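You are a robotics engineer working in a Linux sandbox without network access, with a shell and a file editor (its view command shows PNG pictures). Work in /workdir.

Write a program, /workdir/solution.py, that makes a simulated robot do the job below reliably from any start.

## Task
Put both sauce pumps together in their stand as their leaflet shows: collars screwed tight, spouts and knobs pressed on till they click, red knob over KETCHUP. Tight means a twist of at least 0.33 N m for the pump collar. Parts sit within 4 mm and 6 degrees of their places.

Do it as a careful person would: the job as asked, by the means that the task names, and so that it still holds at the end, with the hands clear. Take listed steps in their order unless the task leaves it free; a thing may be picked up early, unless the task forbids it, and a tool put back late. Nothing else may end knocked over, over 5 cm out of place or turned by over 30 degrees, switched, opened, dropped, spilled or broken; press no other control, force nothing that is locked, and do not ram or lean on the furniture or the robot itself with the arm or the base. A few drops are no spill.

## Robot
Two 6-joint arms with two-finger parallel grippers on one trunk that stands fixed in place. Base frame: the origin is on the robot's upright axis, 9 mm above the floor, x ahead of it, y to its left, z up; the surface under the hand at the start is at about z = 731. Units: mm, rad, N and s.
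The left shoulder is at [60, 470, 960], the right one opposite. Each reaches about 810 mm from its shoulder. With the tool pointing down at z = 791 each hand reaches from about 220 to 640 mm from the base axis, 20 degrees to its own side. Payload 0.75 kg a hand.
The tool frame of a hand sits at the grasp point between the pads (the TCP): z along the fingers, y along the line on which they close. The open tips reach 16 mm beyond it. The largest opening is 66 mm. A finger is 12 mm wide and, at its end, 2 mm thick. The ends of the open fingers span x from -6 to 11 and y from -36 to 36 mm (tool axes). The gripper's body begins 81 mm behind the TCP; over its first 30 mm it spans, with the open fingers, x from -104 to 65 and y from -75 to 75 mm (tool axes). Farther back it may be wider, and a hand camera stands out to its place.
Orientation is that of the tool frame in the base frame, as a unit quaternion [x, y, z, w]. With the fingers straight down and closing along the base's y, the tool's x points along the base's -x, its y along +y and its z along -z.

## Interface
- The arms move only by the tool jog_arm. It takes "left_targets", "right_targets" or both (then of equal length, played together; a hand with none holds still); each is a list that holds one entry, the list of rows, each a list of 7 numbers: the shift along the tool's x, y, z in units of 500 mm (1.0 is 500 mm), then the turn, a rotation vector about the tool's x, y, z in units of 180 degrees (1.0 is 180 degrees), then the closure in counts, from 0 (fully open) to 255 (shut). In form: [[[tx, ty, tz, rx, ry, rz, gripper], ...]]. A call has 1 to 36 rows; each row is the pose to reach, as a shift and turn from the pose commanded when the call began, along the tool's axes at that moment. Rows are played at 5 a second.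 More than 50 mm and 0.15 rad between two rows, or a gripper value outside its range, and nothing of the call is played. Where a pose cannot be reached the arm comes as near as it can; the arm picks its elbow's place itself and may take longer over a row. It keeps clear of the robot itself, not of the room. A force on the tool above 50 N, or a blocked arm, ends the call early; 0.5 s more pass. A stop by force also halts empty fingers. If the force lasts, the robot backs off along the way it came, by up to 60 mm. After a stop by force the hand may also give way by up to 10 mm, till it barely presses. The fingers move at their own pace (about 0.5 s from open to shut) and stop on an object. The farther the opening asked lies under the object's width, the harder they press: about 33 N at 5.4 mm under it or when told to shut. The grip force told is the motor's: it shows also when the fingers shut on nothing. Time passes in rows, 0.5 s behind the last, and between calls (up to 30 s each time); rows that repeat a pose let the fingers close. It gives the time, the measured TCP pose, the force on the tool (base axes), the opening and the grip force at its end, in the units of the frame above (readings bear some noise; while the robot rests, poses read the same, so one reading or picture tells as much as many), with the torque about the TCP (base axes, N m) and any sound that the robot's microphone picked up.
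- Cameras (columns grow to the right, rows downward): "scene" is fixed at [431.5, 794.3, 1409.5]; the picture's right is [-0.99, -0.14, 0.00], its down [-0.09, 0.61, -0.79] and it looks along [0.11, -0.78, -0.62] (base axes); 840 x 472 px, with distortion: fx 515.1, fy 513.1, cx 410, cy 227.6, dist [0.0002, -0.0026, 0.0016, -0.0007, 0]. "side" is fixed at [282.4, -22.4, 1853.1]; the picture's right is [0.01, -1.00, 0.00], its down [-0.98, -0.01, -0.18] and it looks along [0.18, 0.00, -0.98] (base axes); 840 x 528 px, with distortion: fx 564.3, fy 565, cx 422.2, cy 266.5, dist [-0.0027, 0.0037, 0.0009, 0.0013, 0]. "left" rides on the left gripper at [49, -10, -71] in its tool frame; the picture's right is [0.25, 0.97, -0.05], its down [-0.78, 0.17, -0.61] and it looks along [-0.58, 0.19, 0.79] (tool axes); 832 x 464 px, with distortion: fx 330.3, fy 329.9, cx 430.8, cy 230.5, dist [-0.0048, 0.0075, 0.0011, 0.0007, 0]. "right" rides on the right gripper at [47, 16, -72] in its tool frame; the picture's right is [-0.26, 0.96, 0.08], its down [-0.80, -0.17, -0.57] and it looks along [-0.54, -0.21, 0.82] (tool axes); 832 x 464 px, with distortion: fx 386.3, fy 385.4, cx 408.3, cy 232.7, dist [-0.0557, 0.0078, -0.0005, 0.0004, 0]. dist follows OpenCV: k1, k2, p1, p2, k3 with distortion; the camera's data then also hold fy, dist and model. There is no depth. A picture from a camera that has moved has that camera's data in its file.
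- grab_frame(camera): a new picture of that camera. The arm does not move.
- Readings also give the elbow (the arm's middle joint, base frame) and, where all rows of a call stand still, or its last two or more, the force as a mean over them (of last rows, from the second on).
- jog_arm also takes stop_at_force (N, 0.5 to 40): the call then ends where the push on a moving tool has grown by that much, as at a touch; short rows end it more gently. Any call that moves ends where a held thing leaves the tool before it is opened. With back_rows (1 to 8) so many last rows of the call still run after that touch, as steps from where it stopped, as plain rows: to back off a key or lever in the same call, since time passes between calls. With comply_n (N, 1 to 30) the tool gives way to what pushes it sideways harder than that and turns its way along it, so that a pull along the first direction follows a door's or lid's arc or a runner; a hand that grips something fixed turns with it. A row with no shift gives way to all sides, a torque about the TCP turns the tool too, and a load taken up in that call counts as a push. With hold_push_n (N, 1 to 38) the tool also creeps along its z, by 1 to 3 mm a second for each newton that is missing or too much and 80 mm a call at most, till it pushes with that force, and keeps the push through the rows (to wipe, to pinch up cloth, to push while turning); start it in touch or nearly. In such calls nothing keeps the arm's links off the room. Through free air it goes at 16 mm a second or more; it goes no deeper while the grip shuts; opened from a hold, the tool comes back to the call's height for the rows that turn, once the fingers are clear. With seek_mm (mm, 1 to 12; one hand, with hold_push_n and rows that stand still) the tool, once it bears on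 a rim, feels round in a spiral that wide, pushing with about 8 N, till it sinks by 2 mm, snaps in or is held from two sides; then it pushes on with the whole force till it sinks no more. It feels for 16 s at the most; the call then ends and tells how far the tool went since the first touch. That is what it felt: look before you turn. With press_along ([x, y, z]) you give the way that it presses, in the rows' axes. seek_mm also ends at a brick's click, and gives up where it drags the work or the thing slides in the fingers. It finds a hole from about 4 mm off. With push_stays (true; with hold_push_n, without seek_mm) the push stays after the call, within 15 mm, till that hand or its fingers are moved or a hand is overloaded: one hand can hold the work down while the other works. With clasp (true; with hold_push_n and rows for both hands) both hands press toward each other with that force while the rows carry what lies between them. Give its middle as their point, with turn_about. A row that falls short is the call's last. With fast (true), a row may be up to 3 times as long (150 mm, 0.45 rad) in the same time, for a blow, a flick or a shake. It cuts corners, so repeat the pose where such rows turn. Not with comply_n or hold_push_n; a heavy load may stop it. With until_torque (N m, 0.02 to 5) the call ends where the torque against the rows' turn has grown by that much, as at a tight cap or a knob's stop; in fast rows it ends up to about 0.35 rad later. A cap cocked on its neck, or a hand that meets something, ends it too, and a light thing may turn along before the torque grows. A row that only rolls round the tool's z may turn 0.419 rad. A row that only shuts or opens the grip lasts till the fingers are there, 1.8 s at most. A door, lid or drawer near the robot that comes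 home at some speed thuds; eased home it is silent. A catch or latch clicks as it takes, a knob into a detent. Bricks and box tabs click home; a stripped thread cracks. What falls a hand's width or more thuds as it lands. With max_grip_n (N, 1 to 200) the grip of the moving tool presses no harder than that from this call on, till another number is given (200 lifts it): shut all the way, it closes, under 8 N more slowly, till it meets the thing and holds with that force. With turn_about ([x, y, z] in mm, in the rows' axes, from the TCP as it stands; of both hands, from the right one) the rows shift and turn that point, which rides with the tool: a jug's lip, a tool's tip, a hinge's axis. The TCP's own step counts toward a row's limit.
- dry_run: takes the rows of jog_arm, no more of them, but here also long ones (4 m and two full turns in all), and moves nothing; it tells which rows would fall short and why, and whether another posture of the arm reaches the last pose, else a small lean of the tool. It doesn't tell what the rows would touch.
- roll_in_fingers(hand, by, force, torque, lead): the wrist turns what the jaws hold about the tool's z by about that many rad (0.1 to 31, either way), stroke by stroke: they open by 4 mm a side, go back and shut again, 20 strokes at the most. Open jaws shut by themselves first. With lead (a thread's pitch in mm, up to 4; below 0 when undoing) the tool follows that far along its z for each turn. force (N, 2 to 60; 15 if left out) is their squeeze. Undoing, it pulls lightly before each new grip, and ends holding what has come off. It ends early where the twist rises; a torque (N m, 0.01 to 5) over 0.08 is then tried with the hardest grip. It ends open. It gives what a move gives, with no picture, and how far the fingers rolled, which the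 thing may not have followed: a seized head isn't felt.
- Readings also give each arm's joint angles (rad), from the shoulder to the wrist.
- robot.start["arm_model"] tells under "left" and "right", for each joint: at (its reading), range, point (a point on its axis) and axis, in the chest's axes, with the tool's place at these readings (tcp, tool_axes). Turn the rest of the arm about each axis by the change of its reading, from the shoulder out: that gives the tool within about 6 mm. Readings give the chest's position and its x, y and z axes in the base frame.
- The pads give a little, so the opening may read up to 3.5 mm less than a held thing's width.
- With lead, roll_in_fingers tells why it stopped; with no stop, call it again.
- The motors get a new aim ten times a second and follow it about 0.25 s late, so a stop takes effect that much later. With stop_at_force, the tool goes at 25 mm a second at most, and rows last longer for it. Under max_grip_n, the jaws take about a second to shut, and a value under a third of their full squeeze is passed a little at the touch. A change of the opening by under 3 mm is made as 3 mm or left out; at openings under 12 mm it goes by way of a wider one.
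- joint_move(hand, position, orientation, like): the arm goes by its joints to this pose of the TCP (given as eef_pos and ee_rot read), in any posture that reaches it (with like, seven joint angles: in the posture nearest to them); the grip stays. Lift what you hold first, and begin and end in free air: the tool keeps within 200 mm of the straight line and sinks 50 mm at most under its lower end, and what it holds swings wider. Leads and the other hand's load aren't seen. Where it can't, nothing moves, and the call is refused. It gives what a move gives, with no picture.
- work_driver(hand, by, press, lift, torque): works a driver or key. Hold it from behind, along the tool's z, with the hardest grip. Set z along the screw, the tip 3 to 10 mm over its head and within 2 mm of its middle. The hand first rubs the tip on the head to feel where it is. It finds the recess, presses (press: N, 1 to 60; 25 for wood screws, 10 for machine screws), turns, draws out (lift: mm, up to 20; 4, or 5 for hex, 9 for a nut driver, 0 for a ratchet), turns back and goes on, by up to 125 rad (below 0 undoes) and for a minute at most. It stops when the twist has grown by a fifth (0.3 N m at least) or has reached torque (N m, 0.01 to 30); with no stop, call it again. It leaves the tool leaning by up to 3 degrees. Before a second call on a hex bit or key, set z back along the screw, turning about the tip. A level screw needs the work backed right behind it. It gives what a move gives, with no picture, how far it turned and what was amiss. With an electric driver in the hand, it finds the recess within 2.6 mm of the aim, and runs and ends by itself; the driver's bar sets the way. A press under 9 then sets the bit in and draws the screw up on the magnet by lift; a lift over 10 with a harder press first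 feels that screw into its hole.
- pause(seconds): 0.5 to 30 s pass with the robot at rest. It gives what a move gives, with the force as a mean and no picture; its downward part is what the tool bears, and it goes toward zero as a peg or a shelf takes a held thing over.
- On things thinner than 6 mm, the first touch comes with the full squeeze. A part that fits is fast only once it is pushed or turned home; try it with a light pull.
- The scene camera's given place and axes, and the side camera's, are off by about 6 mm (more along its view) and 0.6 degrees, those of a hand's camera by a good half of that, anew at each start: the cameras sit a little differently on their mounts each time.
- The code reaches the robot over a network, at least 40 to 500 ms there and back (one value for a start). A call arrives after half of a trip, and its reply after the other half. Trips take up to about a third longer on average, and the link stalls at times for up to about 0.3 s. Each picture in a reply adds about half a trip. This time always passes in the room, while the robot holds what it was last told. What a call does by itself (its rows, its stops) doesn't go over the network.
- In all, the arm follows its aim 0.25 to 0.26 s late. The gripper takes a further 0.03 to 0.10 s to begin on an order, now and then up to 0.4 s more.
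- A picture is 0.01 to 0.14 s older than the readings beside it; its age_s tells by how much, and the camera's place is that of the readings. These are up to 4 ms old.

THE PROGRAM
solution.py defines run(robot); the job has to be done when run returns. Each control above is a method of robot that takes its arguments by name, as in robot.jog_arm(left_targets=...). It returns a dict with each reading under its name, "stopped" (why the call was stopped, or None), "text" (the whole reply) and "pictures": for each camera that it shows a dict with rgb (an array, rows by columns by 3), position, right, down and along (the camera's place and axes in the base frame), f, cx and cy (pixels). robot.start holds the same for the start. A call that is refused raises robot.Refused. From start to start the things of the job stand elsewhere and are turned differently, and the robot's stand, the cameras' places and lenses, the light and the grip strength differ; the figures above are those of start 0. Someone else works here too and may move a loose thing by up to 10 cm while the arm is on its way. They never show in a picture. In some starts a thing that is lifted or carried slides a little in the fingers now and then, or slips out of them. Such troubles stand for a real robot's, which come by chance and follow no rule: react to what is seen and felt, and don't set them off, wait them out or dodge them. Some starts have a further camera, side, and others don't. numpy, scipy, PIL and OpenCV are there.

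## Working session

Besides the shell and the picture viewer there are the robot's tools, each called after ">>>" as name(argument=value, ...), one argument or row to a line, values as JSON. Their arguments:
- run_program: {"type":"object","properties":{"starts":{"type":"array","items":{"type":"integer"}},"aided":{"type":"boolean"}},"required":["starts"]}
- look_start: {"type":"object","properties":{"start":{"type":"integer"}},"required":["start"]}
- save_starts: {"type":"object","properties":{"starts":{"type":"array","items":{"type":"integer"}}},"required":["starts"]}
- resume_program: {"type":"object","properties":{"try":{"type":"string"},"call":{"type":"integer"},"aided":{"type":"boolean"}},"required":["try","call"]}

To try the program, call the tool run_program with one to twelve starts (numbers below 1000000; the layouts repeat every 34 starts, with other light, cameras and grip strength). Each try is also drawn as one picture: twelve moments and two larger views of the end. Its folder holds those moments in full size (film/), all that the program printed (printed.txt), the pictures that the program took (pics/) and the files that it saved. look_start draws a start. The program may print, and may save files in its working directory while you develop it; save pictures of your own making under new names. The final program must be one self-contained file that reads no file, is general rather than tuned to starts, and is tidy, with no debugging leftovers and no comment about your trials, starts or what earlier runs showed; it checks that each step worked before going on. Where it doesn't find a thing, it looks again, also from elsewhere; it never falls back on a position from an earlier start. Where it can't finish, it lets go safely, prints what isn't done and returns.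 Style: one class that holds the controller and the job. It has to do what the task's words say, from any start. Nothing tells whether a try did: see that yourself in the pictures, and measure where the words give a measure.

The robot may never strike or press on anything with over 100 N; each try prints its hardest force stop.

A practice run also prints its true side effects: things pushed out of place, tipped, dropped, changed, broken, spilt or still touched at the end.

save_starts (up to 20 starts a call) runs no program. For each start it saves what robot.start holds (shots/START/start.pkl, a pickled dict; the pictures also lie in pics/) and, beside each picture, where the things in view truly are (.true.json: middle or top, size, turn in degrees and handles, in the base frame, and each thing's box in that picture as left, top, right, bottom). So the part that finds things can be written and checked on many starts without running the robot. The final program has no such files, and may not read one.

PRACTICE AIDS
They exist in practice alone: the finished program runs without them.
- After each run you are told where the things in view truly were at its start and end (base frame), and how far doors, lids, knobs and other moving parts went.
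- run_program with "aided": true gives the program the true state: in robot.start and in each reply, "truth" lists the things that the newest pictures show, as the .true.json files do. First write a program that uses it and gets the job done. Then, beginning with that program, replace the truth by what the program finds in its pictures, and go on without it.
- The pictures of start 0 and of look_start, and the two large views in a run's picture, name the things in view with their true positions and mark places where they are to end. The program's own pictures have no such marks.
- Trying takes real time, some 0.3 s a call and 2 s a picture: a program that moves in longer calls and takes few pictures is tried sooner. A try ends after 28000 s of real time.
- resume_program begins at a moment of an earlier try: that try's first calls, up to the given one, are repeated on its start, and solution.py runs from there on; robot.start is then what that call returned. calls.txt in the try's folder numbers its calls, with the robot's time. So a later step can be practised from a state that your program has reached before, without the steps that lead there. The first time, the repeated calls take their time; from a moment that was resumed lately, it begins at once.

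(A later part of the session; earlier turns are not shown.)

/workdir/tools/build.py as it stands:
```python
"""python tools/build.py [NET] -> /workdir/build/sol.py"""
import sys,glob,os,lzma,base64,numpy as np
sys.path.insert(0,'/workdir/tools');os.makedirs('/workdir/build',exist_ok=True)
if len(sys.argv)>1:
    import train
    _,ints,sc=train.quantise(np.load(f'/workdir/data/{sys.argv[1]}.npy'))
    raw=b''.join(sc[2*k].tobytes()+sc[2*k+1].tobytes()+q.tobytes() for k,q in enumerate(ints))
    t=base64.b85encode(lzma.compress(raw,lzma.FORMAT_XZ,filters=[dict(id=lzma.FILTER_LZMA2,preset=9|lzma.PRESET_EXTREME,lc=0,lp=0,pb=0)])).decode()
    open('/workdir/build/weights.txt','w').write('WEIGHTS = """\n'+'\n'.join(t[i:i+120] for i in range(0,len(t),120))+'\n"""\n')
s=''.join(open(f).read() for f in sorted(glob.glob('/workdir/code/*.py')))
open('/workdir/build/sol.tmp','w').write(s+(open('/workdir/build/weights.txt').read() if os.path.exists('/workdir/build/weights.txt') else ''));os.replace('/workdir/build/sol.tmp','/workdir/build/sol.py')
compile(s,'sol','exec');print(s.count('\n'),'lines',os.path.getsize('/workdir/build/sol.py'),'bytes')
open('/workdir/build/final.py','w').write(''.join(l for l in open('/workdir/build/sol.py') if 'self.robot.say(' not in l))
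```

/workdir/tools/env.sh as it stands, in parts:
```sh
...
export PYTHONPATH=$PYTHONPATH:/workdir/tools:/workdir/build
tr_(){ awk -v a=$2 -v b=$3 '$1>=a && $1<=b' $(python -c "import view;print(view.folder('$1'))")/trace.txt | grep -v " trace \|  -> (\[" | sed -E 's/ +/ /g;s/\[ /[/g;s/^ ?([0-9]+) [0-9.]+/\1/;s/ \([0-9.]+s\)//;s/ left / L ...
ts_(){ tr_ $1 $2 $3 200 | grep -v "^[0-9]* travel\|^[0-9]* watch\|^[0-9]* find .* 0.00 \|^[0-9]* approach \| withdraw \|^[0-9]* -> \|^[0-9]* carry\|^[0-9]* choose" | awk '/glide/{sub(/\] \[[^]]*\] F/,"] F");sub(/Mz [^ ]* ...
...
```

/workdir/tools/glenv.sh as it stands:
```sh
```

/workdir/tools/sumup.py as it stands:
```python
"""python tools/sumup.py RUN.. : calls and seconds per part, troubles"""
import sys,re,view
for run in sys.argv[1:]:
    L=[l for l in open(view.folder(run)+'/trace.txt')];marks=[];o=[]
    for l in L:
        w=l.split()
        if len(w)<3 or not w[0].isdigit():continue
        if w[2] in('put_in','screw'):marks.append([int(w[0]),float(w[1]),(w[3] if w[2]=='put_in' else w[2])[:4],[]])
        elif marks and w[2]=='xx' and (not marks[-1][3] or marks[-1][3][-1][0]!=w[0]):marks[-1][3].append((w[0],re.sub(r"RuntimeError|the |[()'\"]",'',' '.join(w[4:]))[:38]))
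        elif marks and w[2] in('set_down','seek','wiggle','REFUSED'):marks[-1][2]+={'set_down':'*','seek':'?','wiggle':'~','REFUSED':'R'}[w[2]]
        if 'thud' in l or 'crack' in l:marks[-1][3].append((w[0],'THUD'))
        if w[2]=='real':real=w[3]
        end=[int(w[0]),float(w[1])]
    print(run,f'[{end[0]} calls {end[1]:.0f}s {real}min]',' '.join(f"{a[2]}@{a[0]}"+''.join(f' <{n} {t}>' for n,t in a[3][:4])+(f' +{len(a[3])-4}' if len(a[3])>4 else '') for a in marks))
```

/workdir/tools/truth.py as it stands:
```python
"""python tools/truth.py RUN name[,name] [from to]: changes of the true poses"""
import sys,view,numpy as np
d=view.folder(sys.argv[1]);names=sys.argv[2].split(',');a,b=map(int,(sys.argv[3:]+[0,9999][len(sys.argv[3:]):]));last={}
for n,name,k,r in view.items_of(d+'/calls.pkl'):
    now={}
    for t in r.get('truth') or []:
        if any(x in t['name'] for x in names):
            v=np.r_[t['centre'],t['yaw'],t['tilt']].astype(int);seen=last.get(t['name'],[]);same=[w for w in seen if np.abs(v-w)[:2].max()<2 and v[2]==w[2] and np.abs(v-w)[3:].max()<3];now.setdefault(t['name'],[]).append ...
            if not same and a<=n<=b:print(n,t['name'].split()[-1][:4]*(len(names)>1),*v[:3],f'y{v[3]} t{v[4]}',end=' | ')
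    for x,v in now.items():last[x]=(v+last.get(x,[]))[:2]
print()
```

```bash
cd /workdir && . tools/env.sh && waittrain; tail -2 /tmp/train11.log; cat tools/tfind.py
```

```text
33308 [0.6181 0.4756] 8360
33808 [0.6273 0.4502] 8488
"""python tools/tfind.py RUN.. [v=kind] [n=repeats]: repeats the survey's search with the built net"""
import dev,view,sys
from dev import *
def fresh(run):
    c=load(sorted(glob.glob(view.folder(run)+'/state_*put_in.pkl'))[0])
    for v in c.views:
        C=c.pose_of(v.camera);q=round(np.arctan2(C[2,0],-C[2,1])/(90*DEG));l=np.rot90(segment(c.net,np.rot90(v.rgb,q)),-q);v.labels=np.pad(np.where(l==L.mustard,L.ketchup,l)[3:-3,3:-3],3,constant_values=BEYOND)
    return c
if __name__=='__main__':
  o=dict(a.split('=') for a in sys.argv[1:] if '=' in a)
  for run in [a for a in sys.argv[1:] if '=' not in a]:
    c=fresh(run)
    for rep in range(int(o.get('n',1))):
        t=time.process_time()
        for p in c.parts[1:]:p.known=False
        for p in c.parts[1:]:
            if p.kind.name==o.get('v'):
                for T in c.guesses(p.kind,c.views):print('  guess',pdesc(T))
            c.find(p,c.views)
        print(run,f'{time.process_time()-t:.0f}s mean {np.mean([p.fit for p in c.parts[1:]]):.2f}',*[f"{p.kind.name[:3]}:{p.fit:.2f}{apply(p.T,p.kind.shape.middle).astype(int).tolist()}t{np.degrees(np.arccos(p.T[2,2].clip(-1,1))):.0f}".replace(' ','') for p in c.parts[1:] if p.fit<float(o.get('lim',.58)) or p.kind.name==o.get('v')],flush=True)
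```

```bash
cd /workdir && . tools/env.sh; ls -la data/n7* data/n6*; cp data/n7.npy bak/ 2>/dev/null; R="028_182 028_202 028_173 028_193 027_171 027_172 027_174 027_175"; echo n6; python tools/tfind.py $R lim=.55 | cut -c1-170; python tools/build.py n7; echo n7; python tools/tfind.py $R lim=.55 | cut -c1-170
```

```text
-rw-r--r-- 1 agent agent 3135644 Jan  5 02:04 data/n6.npy
-rw-r--r-- 1 agent agent 3135644 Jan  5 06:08 data/n7.npy
n6
028_182 21s mean 0.69 bal:0.42[80,-41,9]t0 bal:0.00[0,0,8]t0
028_202 18s mean 0.75 bal:0.42[79,-103,8]t0
028_173 19s mean 0.77
028_193 18s mean 0.79
027_171 20s mean 0.78
027_172 19s mean 0.77
027_174 18s mean 0.80
027_175 18s mean 0.81
2196 lines 680297 bytes
n7
028_182 24s mean 0.70 bal:0.41[81,-41,8]t0 bal:0.00[0,0,8]t0
028_202 18s mean 0.76 bal:0.40[78,-104,7]t0
028_173 18s mean 0.79
028_193 20s mean 0.78
027_171 19s mean 0.77 spo:0.53[-155,394,1]t83 bal:0.54[-23,-218,8]t0
027_172 17s mean 0.77
027_174 18s mean 0.80
027_175 19s mean 0.80
```

```bash
cd /workdir; cat > dev.json <<'E'
{"minutes": 110, "patience": 220, "per": {"176": {"drops": ["barrel","collar"]}, "178": {"drops": ["spring","knob"]}, "180": {"drops": ["plunger","spout"]}, "184": {"drops": ["ball","knob"]}}}
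E
```

```text
(no output)
```

>>> run_program(
  starts=[187,200,177,191,176,178,180,184],
  aided=true,
)

```text
start 187: the program ran to its end; ended at 1659 s after 874 calls; force stops 0; side effects: none; picture: runs/029_start187/film.png
truly, at the start (base frame, mm): drip pan middle [453.0, 176.0, 760.0], turned 91.0 degrees; drip grate middle [464.0, -318.0, 761.0], turned 91.0 degrees; pump barrel middle [571.0, 95.0, 798.0], turned 151.0 degrees; valve ball middle [510.0, 233.0, 765.0], turned -89.0 degrees; pump spring middle [549.0, 214.0, 777.0], turned 24.0 degrees; pump plunger middle [433.0, 60.0, 788.0], turned -4.0 degrees; sauce jar middle [668.0, 114.0, 797.0], turned 97.0 degrees; pump lid middle [645.0, 254.0, 765.0], turned -78.0 degrees; pump barrel middle [578.0, -232.0, 798.0], turned 17.0 degrees; valve ball middle [509.0, -374.0, 761.0], turned 106.0 degrees; pump spring middle [596.0, -327.0, 777.0], turned -2.0 degrees; pump plunger middle [438.0, -202.0, 788.0], turned -39.0 degrees; sauce jar middle [663.0, -265.0, 797.0], turned 18.0 degrees; pump lid middle [664.0, -394.0, 765.0], turned 84.0 degrees; pump collar middle [513.0, 91.0, 766.0], turned -146.0 degrees; pump spout middle [505.0, 304.0, 759.0], turned 106.0 degrees
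truly, at the end (base frame, mm): drip pan middle [506.0, -70.0, 768.0], turned 91.0 degrees; drip grate middle [505.0, -70.0, 772.0], turned 91.0 degrees; pump barrel middle [606.0, -18.0, 830.0], turned -164.0 degrees; valve ball middle [606.0, -18.0, 799.0], turned -74.0 degrees; pump spring middle [606.0, -18.0, 816.0], turned -49.0 degrees; pump plunger middle [607.0, -18.0, 873.0], turned -41.0 degrees; sauce jar middle [591.0, -18.0, 804.0], turned 91.0 degrees; pump lid middle [590.0, -18.0, 853.0], turned -88.0 degrees; pump barrel middle [610.0, -121.0, 830.0], turned 42.0 degrees; valve ball middle [610.0, -121.0, 799.0], turned -138.0 degrees; pump spring middle [610.0, -121.0, 816.0], turned -16.0 degrees; pump plunger middle [610.0, -120.0, 873.0], turned -97.0 degrees; sauce jar middle [593.0, -120.0, 804.0], turned 91.0 degrees; pump lid middle [593.0, -121.0, 853.0], turned -88.0 degrees; pump collar middle [607.0, -18.0, 865.0], turned -12.0 degrees; pump spout middle [535.0, -21.0, 877.0], turned -87.0 degrees
Trouble: something lies in the way of the lid
Both pumps are put together.
calls 872 time 1659 cpu 156 seated 20

start 200: the program ran to its end; ended at 1449 s after 816 calls; force stops 0; side effects: none; picture: runs/029_start200/film.png
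truly, at the start (base frame, mm): drip pan middle [381.0, 318.0, 760.0], turned -90.0 degrees; drip grate middle [427.0, -283.0, 761.0], turned 96.0 degrees; pump barrel middle [368.0, 76.0, 800.0], turned -36.0 degrees; valve ball middle [411.0, 442.0, 761.0], turned -6.0 degrees; pump spring middle [538.0, -137.0, 778.0], turned -128.0 degrees; pump plunger middle [505.0, 303.0, 789.0], turned -60.0 degrees; sauce jar middle [586.0, 262.0, 798.0], turned -173.0 degrees; pump lid middle [589.0, 439.0, 765.0], turned 116.0 degrees; pump barrel middle [384.0, -3.0, 800.0], turned 24.0 degrees; valve ball middle [393.0, -121.0, 761.0], turned 71.0 degrees; pump spring middle [564.0, -210.0, 778.0], turned 79.0 degrees; pump plunger middle [455.0, 379.0, 789.0], turned 10.0 degrees; sauce jar middle [634.0, -124.0, 798.0], turned 85.0 degrees; pump lid middle [638.0, -264.0, 765.0], turned -36.0 degrees; pump collar middle [448.0, 234.0, 766.0], turned 47.0 degrees; pump spout middle [472.0, 433.0, 781.0], turned -86.0 degrees
truly, at the end (base frame, mm): drip pan middle [451.0, 62.0, 768.0], turned -86.0 degrees; drip grate middle [449.0, 62.0, 773.0], turned 94.0 degrees; pump barrel middle [555.0, 124.0, 833.0], turned -24.0 degrees; valve ball middle [555.0, 124.0, 800.0], turned -20.0 degrees; pump spring middle [555.0, 124.0, 819.0], turned -161.0 degrees; pump plunger middle [563.0, 16.0, 878.0], turned -33.0 degrees; sauce jar middle [537.0, 123.0, 806.0], turned 94.0 degrees; pump lid middle [537.0, 124.0, 857.0], turned -87.0 degrees; pump barrel middle [564.0, 16.0, 833.0], turned -11.0 degrees; valve ball middle [564.0, 16.0, 800.0], turned 129.0 degrees; pump spring middle [564.0, 16.0, 819.0], turned 155.0 degrees; pump plunger middle [555.0, 124.0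, 878.0], turned -57.0 degrees; sauce jar middle [546.0, 16.0, 806.0], turned 94.0 degrees; pump lid middle [546.0, 16.0, 857.0], turned -87.0 degrees; pump collar middle [554.0, 124.0, 870.0], turned 175.0 degrees; pump spout middle [478.0, 120.0, 883.0], turned -86.0 degrees
Both pumps are put together.
calls 816 time 1448 cpu 158 seated 20

start 177: the program ran to its end; ended at 1793 s after 1000 calls; force stops 0; side effects: none; picture: runs/029_start177/film.png
truly, at the start (base frame, mm): drip pan middle [442.0, 230.0, 758.0], turned 93.0 degrees; drip grate middle [472.0, -282.0, 759.0], turned -86.0 degrees; pump barrel middle [564.0, 152.0, 796.0], turned -123.0 degrees; valve ball middle [423.0, 360.0, 759.0], turned 55.0 degrees; pump spring middle [580.0, 309.0, 775.0], turned -67.0 degrees; pump plunger middle [560.0, 213.0, 786.0], turned 54.0 degrees; sauce jar middle [652.0, 197.0, 795.0], turned -20.0 degrees; pump lid middle [655.0, 329.0, 763.0], turned 4.0 degrees; pump barrel middle [441.0, -117.0, 796.0], turned 106.0 degrees; valve ball middle [510.0, -401.0, 759.0], turned 100.0 degrees; pump spring middle [628.0, -428.0, 751.0], turned 13.0 degrees; pump plunger middle [586.0, -140.0, 786.0], turned 159.0 degrees; sauce jar middle [664.0, -181.0, 795.0], turned -50.0 degrees; pump lid middle [671.0, -313.0, 763.0], turned 18.0 degrees; pump collar middle [427.0, -19.0, 764.0], turned -16.0 degrees; pump spout middle [503.0, 362.0, 754.0], turned 59.0 degrees
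truly, at the end (base frame, mm): drip pan middle [503.0, -19.0, 766.0], turned 92.0 degrees; drip grate middle [505.0, -20.0, 771.0], turned -88.0 degrees; pump plunger middle [603.0, 42.0, 872.0], turned 90.0 degrees; sauce jar middle [587.0, 40.0, 803.0], turned -87.0 degrees; pump lid middle [586.0, 40.0, 852.0], turned -87.0 degrees; pump plunger middle [609.0, -63.0, 872.0], turned 96.0 degrees; sauce jar middle [593.0, -64.0, 803.0], turned -88.0 degrees; pump lid middle [593.0, -64.0, 852.0], turned -89.0 degrees; pump collar middle [603.0, 41.0, 865.0], turned 115.0 degrees; pump spout middle [530.0, 39.0, 877.0], turned -90.0 degrees; red pump knob middle [601.0, 43.0, 908.0], turned 162.0 degrees; pump collar middle [610.0, -64.0, 865.0], turned 112.0 degrees; pump spout middle [536.0, -66.0, 877.0], turned -88.0 degrees; yellow pump knob middle [608.0, -63.0, 908.0], turned 147.0 degrees
Trouble: the right arm was stopped in row 11 (right hand): the held thing left the tool; 
Trouble: the right arm was stopped in row 6 (right hand): the held thing left the tool; t
Both pumps are put together.
calls 999 time 1793 cpu 218 seated 20

start 191: the program ran to its end; ended at 1636 s after 898 calls; force stops 0; side effects: none; picture: runs/029_start191/film.png
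truly, at the start (base frame, mm): drip pan middle [436.0, 73.0, 756.0], turned 68.0 degrees; drip grate middle [437.0, -260.0, 757.0], turned 80.0 degrees; pump barrel middle [471.0, 192.0, 794.0], turned -6.0 degrees; valve ball middle [588.0, 238.0, 757.0], turned -82.0 degrees; pump spring middle [696.0, 352.0, 773.0], turned -151.0 degrees; pump plunger middle [531.0, 346.0, 784.0], turned 4.0 degrees; sauce jar middle [683.0, 164.0, 793.0], turned 70.0 degrees; pump lid middle [683.0, 279.0, 762.0], turned -85.0 degrees; pump barrel middle [558.0, -178.0, 794.0], turned 154.0 degrees; valve ball middle [499.0, -400.0, 748.0], turned 77.0 degrees; pump spring middle [443.0, -382.0, 773.0], turned 46.0 degrees; pump plunger middle [548.0, -261.0, 784.0], turned 158.0 degrees; sauce jar middle [638.0, -189.0, 793.0], turned -93.0 degrees; pump lid middle [635.0, -328.0, 762.0], turned -85.0 degrees; pump collar middle [523.0, 174.0, 762.0], turned -143.0 degrees; pump spout middle [596.0, 368.0, 756.0], turned 43.0 degrees
truly, at the end (base frame, mm): drip pan middle [506.0, -10.0, 764.0], turned 84.0 degrees; drip grate middle [505.0, -11.0, 769.0], turned 84.0 degrees; pump barrel middle [616.0, 33.0, 826.0], turned 41.0 degrees; valve ball middle [616.0, 33.0, 795.0], turned -42.0 degrees; pump spring middle [616.0, 33.0, 812.0], turned 161.0 degrees; pump plunger middle [616.0, 33.0, 869.0], turned 26.0 degrees; sauce jar middle [599.0, 33.0, 800.0], turned 84.0 degrees; pump lid middle [599.0, 34.0, 849.0], turned -96.0 degrees; pump barrel middle [603.0, -72.0, 826.0], turned 111.0 degrees; valve ball middle [603.0, -72.0, 795.0], turned -35.0 degrees; pump spring middle [603.0, -72.0, 812.0], turned 127.0 degrees; pump plunger middle [603.0, -71.0, 869.0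], turned -153.0 degrees; sauce jar middle [587.0, -69.0, 800.0], turned -97.0 degrees; pump lid middle [586.0, -70.0, 849.0], turned -97.0 degrees; pump collar middle [616.0, 33.0, 861.0], turned -50.0 degrees; pump spout middle [544.0, 40.0, 873.0], turned -95.0 degrees
Both pumps are put together.
calls 898 time 1636 cpu 191 seated 20

start 176: the program ran to its end; ended at 1320 s after 792 calls; force stops 0; side effects: none; picture: runs/029_start176/film.png
truly, at the start (base frame, mm): drip pan middle [424.0, 214.0, 766.0], turned 90.0 degrees; drip grate middle [436.0, -268.0, 767.0], turned 77.0 degrees; pump barrel middle [545.0, 140.0, 806.0], turned 100.0 degrees; valve ball middle [410.0, 27.0, 767.0], turned 162.0 degrees; pump spring middle [559.0, 247.0, 784.0], turned -17.0 degrees; pump plunger middle [544.0, 204.0, 795.0], turned 65.0 degrees; sauce jar middle [631.0, 181.0, 805.0], turned 167.0 degrees; pump lid middle [638.0, 308.0, 772.0], turned -97.0 degrees; pump barrel middle [550.0, -204.0, 806.0], turned 112.0 degrees; valve ball middle [468.0, -417.0, 767.0], turned 115.0 degrees; pump spring middle [518.0, -342.0, 784.0], turned 156.0 degrees; pump plunger middle [563.0, -291.0, 795.0], turned 161.0 degrees; sauce jar middle [636.0, -216.0, 805.0], turned -3.0 degrees; pump lid middle [644.0, -376.0, 772.0], turned 83.0 degrees; pump collar middle [484.0, 149.0, 772.0], turned -149.0 degrees; pump spout middle [520.0, 336.0, 787.0], turned -89.0 degrees
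truly, at the end (base frame, mm): drip pan middle [474.0, -31.0, 774.0], turned 91.0 degrees; drip grate middle [474.0, -33.0, 779.0], turned 91.0 degrees; pump barrel middle [580.0, 25.0, 839.0], turned 59.0 degrees; pump plunger middle [581.0, 25.0, 885.0], turned 0.0 degrees; sauce jar middle [564.0, 23.0, 812.0], turned 91.0 degrees; pump lid middle [563.0, 24.0, 864.0], turned -89.0 degrees; pump barrel middle [585.0, -88.0, 839.0], turned 85.0 degrees; pump plunger middle [585.0, -86.0, 885.0], turned -162.0 degrees; sauce jar middle [566.0, -87.0, 812.0], turned 91.0 degrees; pump lid middle [566.0, -87.0, 864.0], turned -89.0 degrees; pump collar middle [580.0, 25.0, 877.0], turned -30.0 degrees; pump spout middle [504.0, 22.0, 890.0], turned -87.0 degrees; red pump knob middle [583.0, 25.0, 922.0], turned -1.0 degrees; pump collar middle [584.0, -87.0, 877.0], turned -169.0 degrees; pump spout middle [507.0, -88.0, 890.0], turned -89.0 degrees; yellow pump knob middle [585.0, -85.0, 922.0], turned 101.0 degrees
Trouble: the left arm was stopped: TEST DROP
Trouble: the left arm was stopped: TEST DROP
Trouble: the right arm does not reach that far
Both pumps are put together.
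calls 792 time 1320 cpu 156 seated 20

start 178: the program ran to its end; ended at 909 s after 537 calls; force stops 0; side effects: none; picture: runs/029_start178/film.png
truly, at the start (base frame, mm): drip pan middle [491.0, 259.0, 757.0], turned 82.0 degrees; drip grate middle [413.0, -260.0, 758.0], turned 75.0 degrees; pump barrel middle [600.0, 181.0, 796.0], turned -38.0 degrees; valve ball middle [581.0, 292.0, 758.0], turned 122.0 degrees; pump spring middle [615.0, 302.0, 774.0], turned 69.0 degrees; pump plunger middle [570.0, 224.0, 785.0], turned -49.0 degrees; sauce jar middle [690.0, 157.0, 794.0], turned 102.0 degrees; pump lid middle [704.0, 271.0, 762.0], turned -172.0 degrees; pump barrel middle [439.0, -109.0, 796.0], turned 120.0 degrees; valve ball middle [479.0, -251.0, 758.0], turned -60.0 degrees; pump spring middle [521.0, -394.0, 774.0], turned -110.0 degrees; pump plunger middle [567.0, -224.0, 785.0], turned -50.0 degrees; sauce jar middle [656.0, -215.0, 794.0], turned -26.0 degrees; pump lid middle [638.0, -355.0, 762.0], turned 98.0 degrees; pump collar middle [544.0, 144.0, 763.0], turned -114.0 degrees; pump spout middle [595.0, 337.0, 777.0], turned -95.0 degrees
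truly, at the end (base frame, mm): drip pan middle [512.0, -12.0, 765.0], turned 84.0 degrees; drip grate middle [513.0, -14.0, 769.0], turned 84.0 degrees; pump barrel middle [624.0, 27.0, 828.0], turned 30.0 degrees; pump spring middle [585.0, 315.0, 760.0], turned 69.0 degrees; pump plunger middle [570.0, 224.0, 785.0], turned -49.0 degrees; sauce jar middle [606.0, 29.0, 802.0], turned 84.0 degrees; pump lid middle [607.0, 29.0, 852.0], turned -96.0 degrees; pump barrel middle [613.0, -73.0, 828.0], turned 63.0 degrees; pump spring middle [521.0, -394.0, 774.0], turned -110.0 degrees; pump plunger middle [567.0, -224.0, 785.0], turned -50.0 degrees; sauce jar middle [597.0, -71.0, 802.0], turned -95.0 degrees; pump lid middle [597.0, -72.0, 852.0], turned -95.0 degrees; pump collar middle [544.0, 144.0, 763.0], turned -114.0 degrees; pump spout middle [595.0, 337.0, 778.0], turned -95.0 degrees; red pump knob middle [448.0, 19.0, 765.0], turned 26.0 degrees; pump collar middle [434.0, -383.0, 763.0], turned -46.0 degrees
Trouble: the left arm was stopped: TEST DROP
Trouble: the spring has moved
Trouble: the spring has moved
Trouble: the spring has moved
dev limit
calls 537 time 909 cpu 160 seated 10

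start 180: the program ran to its end; ended at 626 s after 423 calls; force stops 0; side effects: none; picture: runs/029_start180/film.png
truly, at the start (base frame, mm): drip pan middle [467.0, 265.0, 762.0], turned 88.0 degrees; drip grate middle [435.0, -100.0, 758.0], turned -98.0 degrees; pump barrel middle [551.0, 242.0, 801.0], turned -124.0 degrees; valve ball middle [608.0, 151.0, 763.0], turned -49.0 degrees; pump spring middle [442.0, 43.0, 779.0], turned -5.0 degrees; pump plunger middle [634.0, 386.0, 791.0], turned 148.0 degrees; sauce jar middle [673.0, 186.0, 800.0], turned 107.0 degrees; pump lid middle [662.0, 314.0, 767.0], turned 97.0 degrees; pump barrel middle [484.0, -212.0, 801.0], turned 33.0 degrees; valve ball middle [495.0, -133.0, 763.0], turned -90.0 degrees; pump spring middle [441.0, -342.0, 779.0], turned 94.0 degrees; pump plunger middle [580.0, -201.0, 791.0], turned 9.0 degrees; sauce jar middle [683.0, -183.0, 800.0], turned 104.0 degrees; pump lid middle [681.0, -306.0, 767.0], turned -99.0 degrees; pump collar middle [541.0, 175.0, 768.0], turned 154.0 degrees; pump spout middle [456.0, 374.0, 758.0], turned 64.0 degrees
truly, at the end (base frame, mm): drip pan middle [518.0, -2.0, 770.0], turned 90.0 degrees; drip grate middle [519.0, -3.0, 775.0], turned -90.0 degrees; pump barrel middle [626.0, 51.0, 834.0], turned -81.0 degrees; valve ball middle [607.0, 151.0, 763.0], turned -50.0 degrees; pump spring middle [442.0, 43.0, 779.0], turned -5.0 degrees; pump plunger middle [634.0, 386.0, 791.0], turned 148.0 degrees; sauce jar middle [608.0, 52.0, 807.0], turned 90.0 degrees; pump lid middle [609.0, 51.0, 858.0], turned -90.0 degrees; pump barrel middle [627.0, -53.0, 834.0], turned -23.0 degrees; pump spring middle [441.0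, -342.0, 779.0], turned 94.0 degrees; pump plunger middle [580.0, -201.0, 791.0], turned 9.0 degrees; sauce jar middle [609.0, -54.0, 807.0], turned 90.0 degrees; pump lid middle [609.0, -53.0, 858.0], turned -89.0 degrees; pump collar middle [541.0, 175.0, 768.0], turned 154.0 degrees; pump spout middle [456.0, 374.0, 758.0], turned 63.0 degrees; red pump knob middle [559.0, -296.0, 770.0], turned 95.0 degrees
Trouble: the ball is not in the grip
Trouble: the ball is not in the grip
Trouble: the ball is not in the grip
Trouble: the ball is not in the grip
Trouble: the ball is not in the grip
Trouble: the ball is not in the grip
Trouble: the ball is not in the grip
Trouble: the ball is not in the grip
Trouble: the ball is not in the grip
Trouble: the ball is not in the grip
Not done: ball, spring, spring, plunger, plunger, collar, collar, knob, knob, spout, spout
calls 423 time 626 cpu 115 seated 9

start 184: the program ran to its end; ended at 950 s after 515 calls; force stops 0; side effects: sp ball m on the floor; picture: runs/029_start184/film.png
truly, at the start (base frame, mm): drip pan middle [370.0, 161.0, 754.0], turned 87.0 degrees; drip grate middle [446.0, -303.0, 755.0], turned 86.0 degrees; pump barrel middle [521.0, 110.0, 792.0], turned 46.0 degrees; valve ball middle [444.0, 67.0, 755.0], turned -177.0 degrees; pump spring middle [433.0, 202.0, 771.0], turned -6.0 degrees; pump plunger middle [515.0, 171.0, 782.0], turned 123.0 degrees; sauce jar middle [600.0, 145.0, 791.0], turned -160.0 degrees; pump lid middle [601.0, 258.0, 759.0], turned 110.0 degrees; pump barrel middle [407.0, -155.0, 792.0], turned -76.0 degrees; valve ball middle [492.0, -494.0, 745.0], turned 47.0 degrees; pump spring middle [549.0, -353.0, 771.0], turned 39.0 degrees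; pump plunger middle [499.0, -396.0, 782.0], turned -70.0 degrees; sauce jar middle [632.0, -239.0, 791.0], turned 159.0 degrees; pump lid middle [636.0, -364.0, 759.0], turned 87.0 degrees; pump collar middle [445.0, 121.0, 760.0], turned -16.0 degrees; pump spout middle [483.0, 296.0, 774.0], turned -85.0 degrees
truly, at the end (base frame, mm): drip pan middle [465.0, -60.0, 761.0], turned 95.0 degrees; drip grate middle [465.0, -61.0, 766.0], turned 95.0 degrees; pump barrel middle [565.0, -2.0, 824.0], turned 85.0 degrees; pump spring middle [433.0, 202.0, 771.0], turned -6.0 degrees; pump plunger middle [515.0, 171.0, 782.0], turned 123.0 degrees; sauce jar middle [548.0, -2.0, 798.0], turned -85.0 degrees; pump lid middle [548.0, -3.0, 848.0], turned -86.0 degrees; pump barrel middle [577.0, -101.0, 824.0], turned -91.0 degrees; pump spring middle [549.0, -353.0, 771.0], turned 39.0 degrees; pump plunger middle [499.0, -396.0, 782.0], turned -70.0 degrees; sauce jar middle [559.0, -103.0, 798.0], turned 95.0 degrees; pump lid middle [560.0, -103.0, 848.0], turned -85.0 degrees; pump collar middle [445.0, 121.0, 760.0], turned -16.0 degrees; pump spout middle [483.0, 296.0, 774.0], turned -85.0 degrees; red pump knob middle [509.0, -301.0, 761.0], turned 37.0 degrees; pump collar middle [508.0, -233.0, 760.0], turned -91.0 degrees
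Trouble: the right arm was stopped: TEST DROP
Trouble: the ball is not to be seen
Trouble: the ball is not to be seen
Trouble: the ball is not to be seen
Trouble: the ball is not to be seen
Trouble: the ball is not to be seen
Trouble: the ball is not to be seen
Trouble: the ball is not to be seen
Trouble: the ball is not to be seen
dev limit
calls 515 time 949 cpu 161 seated 9
```

```bash
cd /workdir && . tools/env.sh; ts_ 029_180 300 335 125 | grep -v "xx [ag]" | sed -E 's/ F \[[^]]*\]//' | head -40; grep "find ball" runs/029_start180/trace.txt | sed -E 's/ +/ /g' | cut -c1-70 | head -12
```

```text
300 glide L [598.6 156.4 774.7] t20 a-44 err [1.9 0.2 0.3] w 32.8
301 glide L [598.6 156.4 774.7] t20 a-44 err [0.2 0. 0.1] w 32.8
302 open_to L 0.00 -> 25.4
302 xx pick RuntimeError('the ball is not in the grip')
302 recover
303 open_to L 32.57 -> 32.4
304 glide L [592.5 161.8 815.8] t20 a-44 err [-2.9 0.3 -2.5] w 32.4
304 seek ball#42
306 look scene side stand 0.67 sta1:0.59 pan23:0.51 gra24:0.33 spr37:0.55
307 glide L [587.3 164.4 833.1] t19 a-45 err [-0.2 -0.8 0.2] w 32.4
309 look L stand 0.82
309 find ball#42 0.51 [599.3 155.8 754.9] tilt 0.0 yaw 0.5
311 look R stand 0.66 pan23:0.45 lid28:0.53 bar29:0.00 bar30:0.27
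311 find ball#42 0.51 [599.4 155.8 754.9] tilt 0.0 yaw 0.5
311 pose_in ball [0. 0. 0. -19.6 104.8 -41.2] 0.5098039215686274
311 plan ball#42 arr(1, 4, 4) 8 -> {cost=16.37 arm=left grip=0 spot=None} 
311 pick L ball#42 0
313 look L stand 0.52 sta1:0.56 pan23:0.08 gra24:0.32 lid28:0.40 bal42:0.65
314 glide L [596.7 158. 790.2] t20 a-44 err [-0.1 0.6 -0.2] w 32.4
315 look L stand 0.46 sta1:0.33 pan23:0.05 col35:0.35
316 glide L [598.6 156. 774.5] t20 a-44 err [-0.1 0.6 0.2] w 32.4
317 open_to L 0.00 -> 25.4
317 xx pick RuntimeError('the ball is not in the grip')
317 recover
318 open_to L 32.57 -> 32.4
319 glide L [593.2 159.7 815.8] t20 a-45 err [-0.7 -1.2 -0.3] w 32.4
319 seek ball#42
321 look scene side stand 0.66 sta1:0.59 pan23:0.49 gra24:0.36 spr37:0.42
322 glide L [590.1 161. 835.1] t20 a-45 err [-0.5 -0.1 -1. ] w 32.4
324 look L stand 0.81 gra24:0.56
324 find ball#42 0.58 [600.6 155. 755.1] tilt 0.0 yaw 0.5
326 look R stand 0.66 sta1:0.57 pan23:0.39 lid28:0.59 bar29:0.00
326 find ball#42 0.55 [599.3 155.4 755.1] tilt 0.0 yaw 0.5
326 pose_in ball [0. 0. 0. -19.4 104.4 -41.2] 0.5490196078431373
326 plan ball#42 arr(1, 4, 4) 10 -> {cost=21.56 arm=left grip=0 spot=None} 
326 pick L ball#42 0
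328 look L stand 0.47 sta1:0.48 pan23:0.16 gra24:0.09 lid28:0.39 bal42:0.73
329 glide L [597. 157.8 790.3] t20 a-44 err [-0. -0.2 0.4] w 33.1
330 look L stand 0.51 sta1:0.29 pan23:0.10
331 glide L [599. 155.8 774.6] t20 a-44 err [-0.7 2. -0. ] w 33.1
 22 27.1 find ball#41 0.83 [ 491. -131.1 755.1] tilt 0.0 yaw 0.4 (0.5s
 22 27.1 find ball#42 0.63 [601.3 153.4 755.1] tilt 0.0 yaw 0.4 (0.6s)
 279 426.2 find ball#41 0.48 [ 533.9 -327. 754.8] tilt 0.0 yaw 0.5 (0.
 293 448.6 find ball#42 0.54 [600. 155.3 754.9] tilt 0.0 yaw 0.5 (0.7s
 295 452.9 find ball#42 0.63 [599.1 155.6 755.2] tilt 0.0 yaw 0.5 
 309 470.6 find ball#42 0.51 [599.3 155.8 754.9] tilt 0.0 yaw 0.5 (0.8
 311 472.8 find ball#42 0.51 [599.4 155.8 754.9] tilt 0.0 yaw 0.5 (0.8
 324 490.2 find ball#42 0.58 [600.6 155. 755.1] tilt 0.0 yaw 0.5 (0.7s
 326 492.3 find ball#42 0.55 [599.3 155.4 755.1] tilt 0.0 yaw 0.5 (0.7
 341 511.7 find ball#42 0.56 [600.9 155.2 755.1] tilt 0.0 yaw 0.5 (0.7
 342 511.7 find ball#42 0.55 [599.6 155.5 755.1] tilt 0.0 yaw 0.5 (0.7
 356 531.0 find ball#42 0.57 [600.5 155.1 755.2] tilt 0.0 yaw 0.5 (0.6
```

```bash
cd /workdir && . tools/env.sh && grep -n -A4 "^HOLDERS" code/a_geom.py | cut -c1-200; grep -n -A10 "^def holder_pieces" code/a_geom.py | cut -d- -f2-; python tools/view.py 029_180 309,311,313,315 zoom=599,155,762 r=45 mode=ol cols=4 px=250
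```

```text
218:HOLDERS = [(x, side * y, outer, inner, height) for side in (1, -1) for x, y, outer, inner, height in (
219-    (-19.7, 175.2, 18, 15, 24), (-19.7, 240.3, 14.4, 11.5, 13.6), (-19.7, 305.3, 6.7, 0, 13.6),
220-    (-11.6, 375.5, 11, 5.7, 13.9), (-81.8, 325.4, 7.3, 4.7, 5))]
221-PIECES = {
222-    "mat": [lathe([(0, -8.2), (0, -1.5), (-1.5, 0), (None, 0)], L.mat, (-19.9, 0), (159.9, 410.2), 4)],
213:def holder_pieces(x, y, outer, inner, height):
    return [lathe([(outer, 0), (outer, height), (inner, height), (inner, 0)], L.holder, (x, y), n=20)]


TRAY_X, BAY_Y, NECK_X, SOCKET_X = -93.2, 54, 18.1, -29.9
HOLDERS = [(x, side * y, outer, inner, height) for side in (1, -1) for x, y, outer, inner, height in (
    (-19.7, 175.2, 18, 15, 24), (-19.7, 240.3, 14.4, 11.5, 13.6), (-19.7, 305.3, 6.7, 0, 13.6),
    (-11.6, 375.5, 11, 5.7, 13.9), (-81.8, 325.4, 7.3, 4.7, 5))]
PIECES = {
    "mat": [lathe([(0, -8.2), (0, -1.5), (-1.5, 0), (None, 0)], L.mat, (-19.9, 0), (159.9, 410.2), 4)],
    "stand": stand_pieces(),
```

View /workdir/v/a.png

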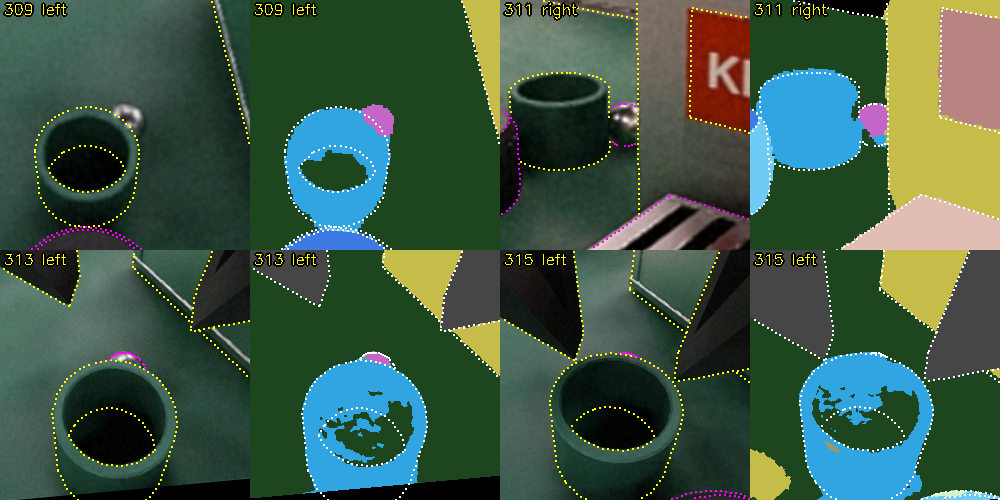

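```bash
cd /workdir && . tools/env.sh && cat tools/tdry.py; grep -n "openings\|\.release\|crowding(" code/*.py tools/*.py | grep -v "^code/g_plan" | cut -c1-170
```

```text
import dev,tplan,time,sys,view
from dev import *
def scene(n):
    k=view.items_of(f'boot/shots_{n}/looks.pkl')[-1]
    c=PumpAssembly(Record(start=pickle.load(open(f'/workdir/shots/{n}/start.pkl','rb'))));st=[f for f in k['frames'] if f[0]=='stand'][0];c.mat.T=st[1];c.surveyed=True;c.offsets[0]=np.log(st[2])
    for kind in KINDS.values():
        fs=[f for f in k['frames'] if f[0]==kind.name]
        for i,_ in enumerate(kind.bays):
            part=c.add_frame(c.mat,c.in_frame(c.mat,fs[i][1]) if i<len(fs) else pose(at=(-230,len(c.parts)*60%500-250,-8))@kind.rests[0],np.zeros(6),kind.name);part.kind,part.bay,part.misses,part.picks,part.doubted,part.shunned=kind,None,0,0,False,0;c.parts.append(part);c.lay(part,1)
    return c
if __name__=='__main__':
  for r in sys.argv[1:]:
    c=load(sorted(glob.glob(f'{view.folder(r)}/state_*put_in.pkl'))[0]) if '_' in r else scene(r)
    for p in c.parts:
        if not p.known:p.known=True;p.T=pose(at=(-220,0,-8))
    print(r,c.mat.T[:2,3].round(),' '.join(f'{o[0]}{o[1]:+}:{o[2]}{o[3] if len(o)>3 else ""}' for o in tplan.dry(c,len(sys.argv)==2) if len(o)<4 or o[2]=='FAIL' or o[2]>14 or len(o[3])),flush=True)
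code/d_parts.py:104:    holds, pushes = (Record(**dict(zip(("tips", "widths", "openings", "costs"), map(np.array, zip(*rows))))) if rows else None
code/h_job.py:78:        opening, arm.grasp = holds.openings[[number]], holds.widths[number] * self.scale
code/h_job.py:85:        arm.opening, arm.release = opening[0] * self.scale, opening
code/h_job.py:97:            free = np.isfinite(self.crowding(tool[None], opening, self.obstacles(part), lenient=True)[0])
code/h_job.py:131:        self.open_to(arm, max(arm.release[0] * self.scale, arm.width + 4))
code/h_job.py:146:        costs, tools = self.holds(arm, part, places, inverse(part.T)[None], arm.release, height, lenient=True)
code/h_job.py:387:        costs = [self.holds(arm, part, self.pose_of(part)[None], self.grips_of(pushes), pushes.openings, 35)[0][0]
code/h_job.py:449:        arm.opening, arm.release = 58 * self.scale, np.array([58])
code/h_job.py:535:                     + self.crowding(tools, shut, self.obstacles(), lenient=True)
code/h_job.py:536:                     + self.crowding(shifted(tools, way), shut, self.obstacles(part)))
tools/s_turn.py:3:costs=[c.holds(a,part,c.pose_of(part)[None],c.grips_of(pushes),pushes.openings,35)[0][0]+pushes.costs for a in c.arms]
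tools/tfail.py:12:    g,o=c.grips_of(kind.holds),kind.holds.openings;own=kind.holds.costs+c.crowding(g,o,[(kind.name,np.eye(4),c.scale)])/2
tools/tplan.py:18:                g=c.grips_of(kind.holds)[[p.grip]];o=kind.holds.openings[[p.grip]];c0,T0=c.holds(p.arm,part,c.pose_of(part)[None],g,o,35);c1,T1=c.holds(
```

```bash
cd /workdir && . tools/env.sh && python tools/sumup.py 029_178 029_176 029_177 029_187| cut -c1-520; grep -n "find spring\|refit spring\|xx pick\|seek\|plan spring" runs/029_start178/trace.txt | cut -d: -f2 | sed -E 's/ +/ /g;s/^ ?([0-9]+) [0-9.]+/\1/;s/\(.*//' | awk '$1>320' | cut -c1-72 | head -44; python tools/truth.py 029_178 spring 320 540 | cut -c1-500
```

```text
029_178 [537 calls 909s 12.4min] pan@22 grat@45 jar@69 jar@96 lid*@121 lid*@163 barr@203 barr~@233 ball@261 <281 THUD> ball@284 spri????***~**~**~@306 <317 left arm was stopped: TEST DROP> <335 spring has moved> <353 spring has moved> <369 spring has moved>
029_176 [792 calls 1320s 46.1min] pan~@22 grat@49 jar@73 jar@101 lid@126 lid*@152 barr?@191 <211 left arm was stopped: TEST DROP> barr@221 ball@245 ball@267 <286 THUD> spri~@289 spri~@315 plun@341 plun@372 coll?@407 <417 left arm was stopped: TEST DROP> scre@459 coll@513 scre@543 knob@590 knob@634 spou@674 spou@727 <770 right arm does not reach that far> <771 right arm does not reach that far>
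029_177 [999 calls 1793s 66.6min] pan~@22 grat@43 jar@68 jar@96 lid@124 lid*@151 barr@197 barr@223 ball@250 <270 THUD> ball@273 spri@295 spri~@321 plun~@349 plun~@392 coll@434 scre@468 coll@541 scre@574 knob@638 knob@678 spou*R*@719 <731 Refusedit found no way there; nothing > spou*?*~?*?*~@827 <838 right arm was stopped in row 11 right > <890 right arm was stopped in row 6 right h>
029_187 [872 calls 1659s 60.1min] pan@22 grat@45 jar@70 jar@95 lidR@121 <133 Refusedit found no way there; nothing > <144 something lies in way of lid> lid*@159 barr@200 barr@226 ball@252 <275 THUD> ball@278 <297 THUD> spri@300 spri~~~@328 plun@362 plun@393 collR~@428 <440 Refusedit found no way there; nothing > scre@469 coll@559 scre@588 knob@654 knob@699 spou*~@748 spou@822
324 find spring#37 0.43 [567.4 327. 759.1] tilt 90.0 yaw 157.8 
327 find spring#37 0.37 [563.8 328. 759.2] tilt 90.0 yaw 155.9 
327 find spring#37 0.42 [606. 307.8 762.9] tilt 95.8 yaw -27.3 
329 find spring#37 0.53 [606.7 309. 776. ] tilt 113.5 yaw -25.9 
331 find spring#37 0.41 [573.3 334.8 757.6] tilt 73.6 yaw 110.2 
331 find spring#37 0.35 [563.9 326.9 759.2] tilt 90.0 yaw 158.1 
331 plan spring#37 arr
335 find spring#37 0.00 [563.7 326.9 759.2] tilt 90.0 yaw 158.2 
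335 refit spring#37 0.00 [563.7 326.9 759.2] tilt 90.0 yaw 158.2 
335 xx pick RuntimeError
336 seek spring#37
343 find spring#37 0.48 [569.3 326.1 753.5] tilt 32.5 yaw 146.1 
345 find spring#37 0.51 [579.2 337.5 757.7] tilt 73.9 yaw 98.9 
345 find spring#37 0.41 [563. 326.8 759.3] tilt 90.0 yaw 158.7 
345 find spring#37 0.35 [606.8 309.7 759.3] tilt 90.0 yaw -21.8 
347 find spring#37 0.58 [564.5 327.3 759.2] tilt 90.0 yaw 158.6 
349 find spring#37 0.44 [562.3 327.4 759.2] tilt 90.0 yaw 159.0 
349 plan spring#37 arr
353 find spring#37 0.00 [562.2 327.4 759.2] tilt 90.0 yaw 159.0 
353 refit spring#37 0.00 [562.2 327.4 759.2] tilt 90.0 yaw 159.0 
353 xx pick RuntimeError
354 seek spring#37
361 find spring#37 0.43 [564. 327.8 759.2] tilt 90.0 yaw 158.5 
363 find spring#37 0.45 [607.6 309.5 759.3] tilt 90.0 yaw -22.1 
363 plan spring#37 arr
369 find spring#37 0.00 [607.1 310.3 759.3] tilt 90.0 yaw -20.6 
369 refit spring#37 0.00 [607.1 310.3 759.3] tilt 90.0 yaw -20.6 
369 xx pick RuntimeError
370 seek spring#37
377 find spring#37 0.48 [568.2 325.7 754.9] tilt 28.9 yaw 145.5 
379 find spring#37 0.36 [577.9 334.9 757.6] tilt 71.6 yaw 95.9 
379 find spring#37 0.38 [607.3 310. 759.3] tilt 90.0 yaw -21.8 
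379 find spring#37 0.38 [571. 326.4 753.7] tilt 33.6 yaw 139.6 
381 find spring#37 0.60 [609.4 309.9 759.3] tilt 90.0 yaw -21.4 
383 find spring#37 0.45 [606.7 310.2 759.3] tilt 90.0 yaw -21.5 
387 find spring#37 0.00 [606.9 309.9 759.3] tilt 90.0 yaw -21.5 
397 find spring#37 0.00 [607.2 310.1 759.3] tilt 90.0 yaw -21.0 
427 find spring#37 0.00 [607.2 310. 759.3] tilt 90.0 yaw -20.7 
449 find spring#37 0.00 [607.3 310. 759.3] tilt 90.0 yaw -20.5 
462 find spring#37 0.00 [607.3 310. 759.3] tilt 90.0 yaw -20.6 
470 find spring#37 0.00 [607.2 310. 759.3] tilt 90.0 yaw -20.5 
516 find spring#37 0.00 [607.3 310. 759.4] tilt 90.0 yaw -20.3 
530 find spring#37 0.31 [590.9 312.9 791.2] tilt 140.6 yaw -22.2 
```

```bash
cd /workdir && . tools/env.sh && python tools/view.py 029_178 324,327,329,335,347,363,381,383 zoom=585,318,760 r=42 mode=rl cols=4 px=200; tr_ 029_178 383 537 100 | grep "pick\|set_down\|plan " | awk '{print $1,$2,$3,$4}' | tr '\n' ';' | cut -c1-900
```

```text
383 plan spout#32 arr(95,;383 pick L spout#32;391 set_down L arr(95,;401 plan spout#32 arr(95,;401 pick L spout#32;409 set_down L arr(95,;423 plan spout#32 arr(95,;423 pick L spout#32;431 set_down L arr(95,;445 plan spout#32 arr(95,;445 pick L spout#32;454 set_down L arr(95,;466 plan spout#32 arr(95,;466 pick L spout#32;474 set_down L arr(95,;489 plan spout#32 arr(95,;489 pick L spout#32;499 set_down L arr(95,;512 plan spout#32 arr(95,;512 pick L spout#32;522 set_down L arr(95,;534 plan spout#32 arr(95,;534 pick L spout#32;
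```

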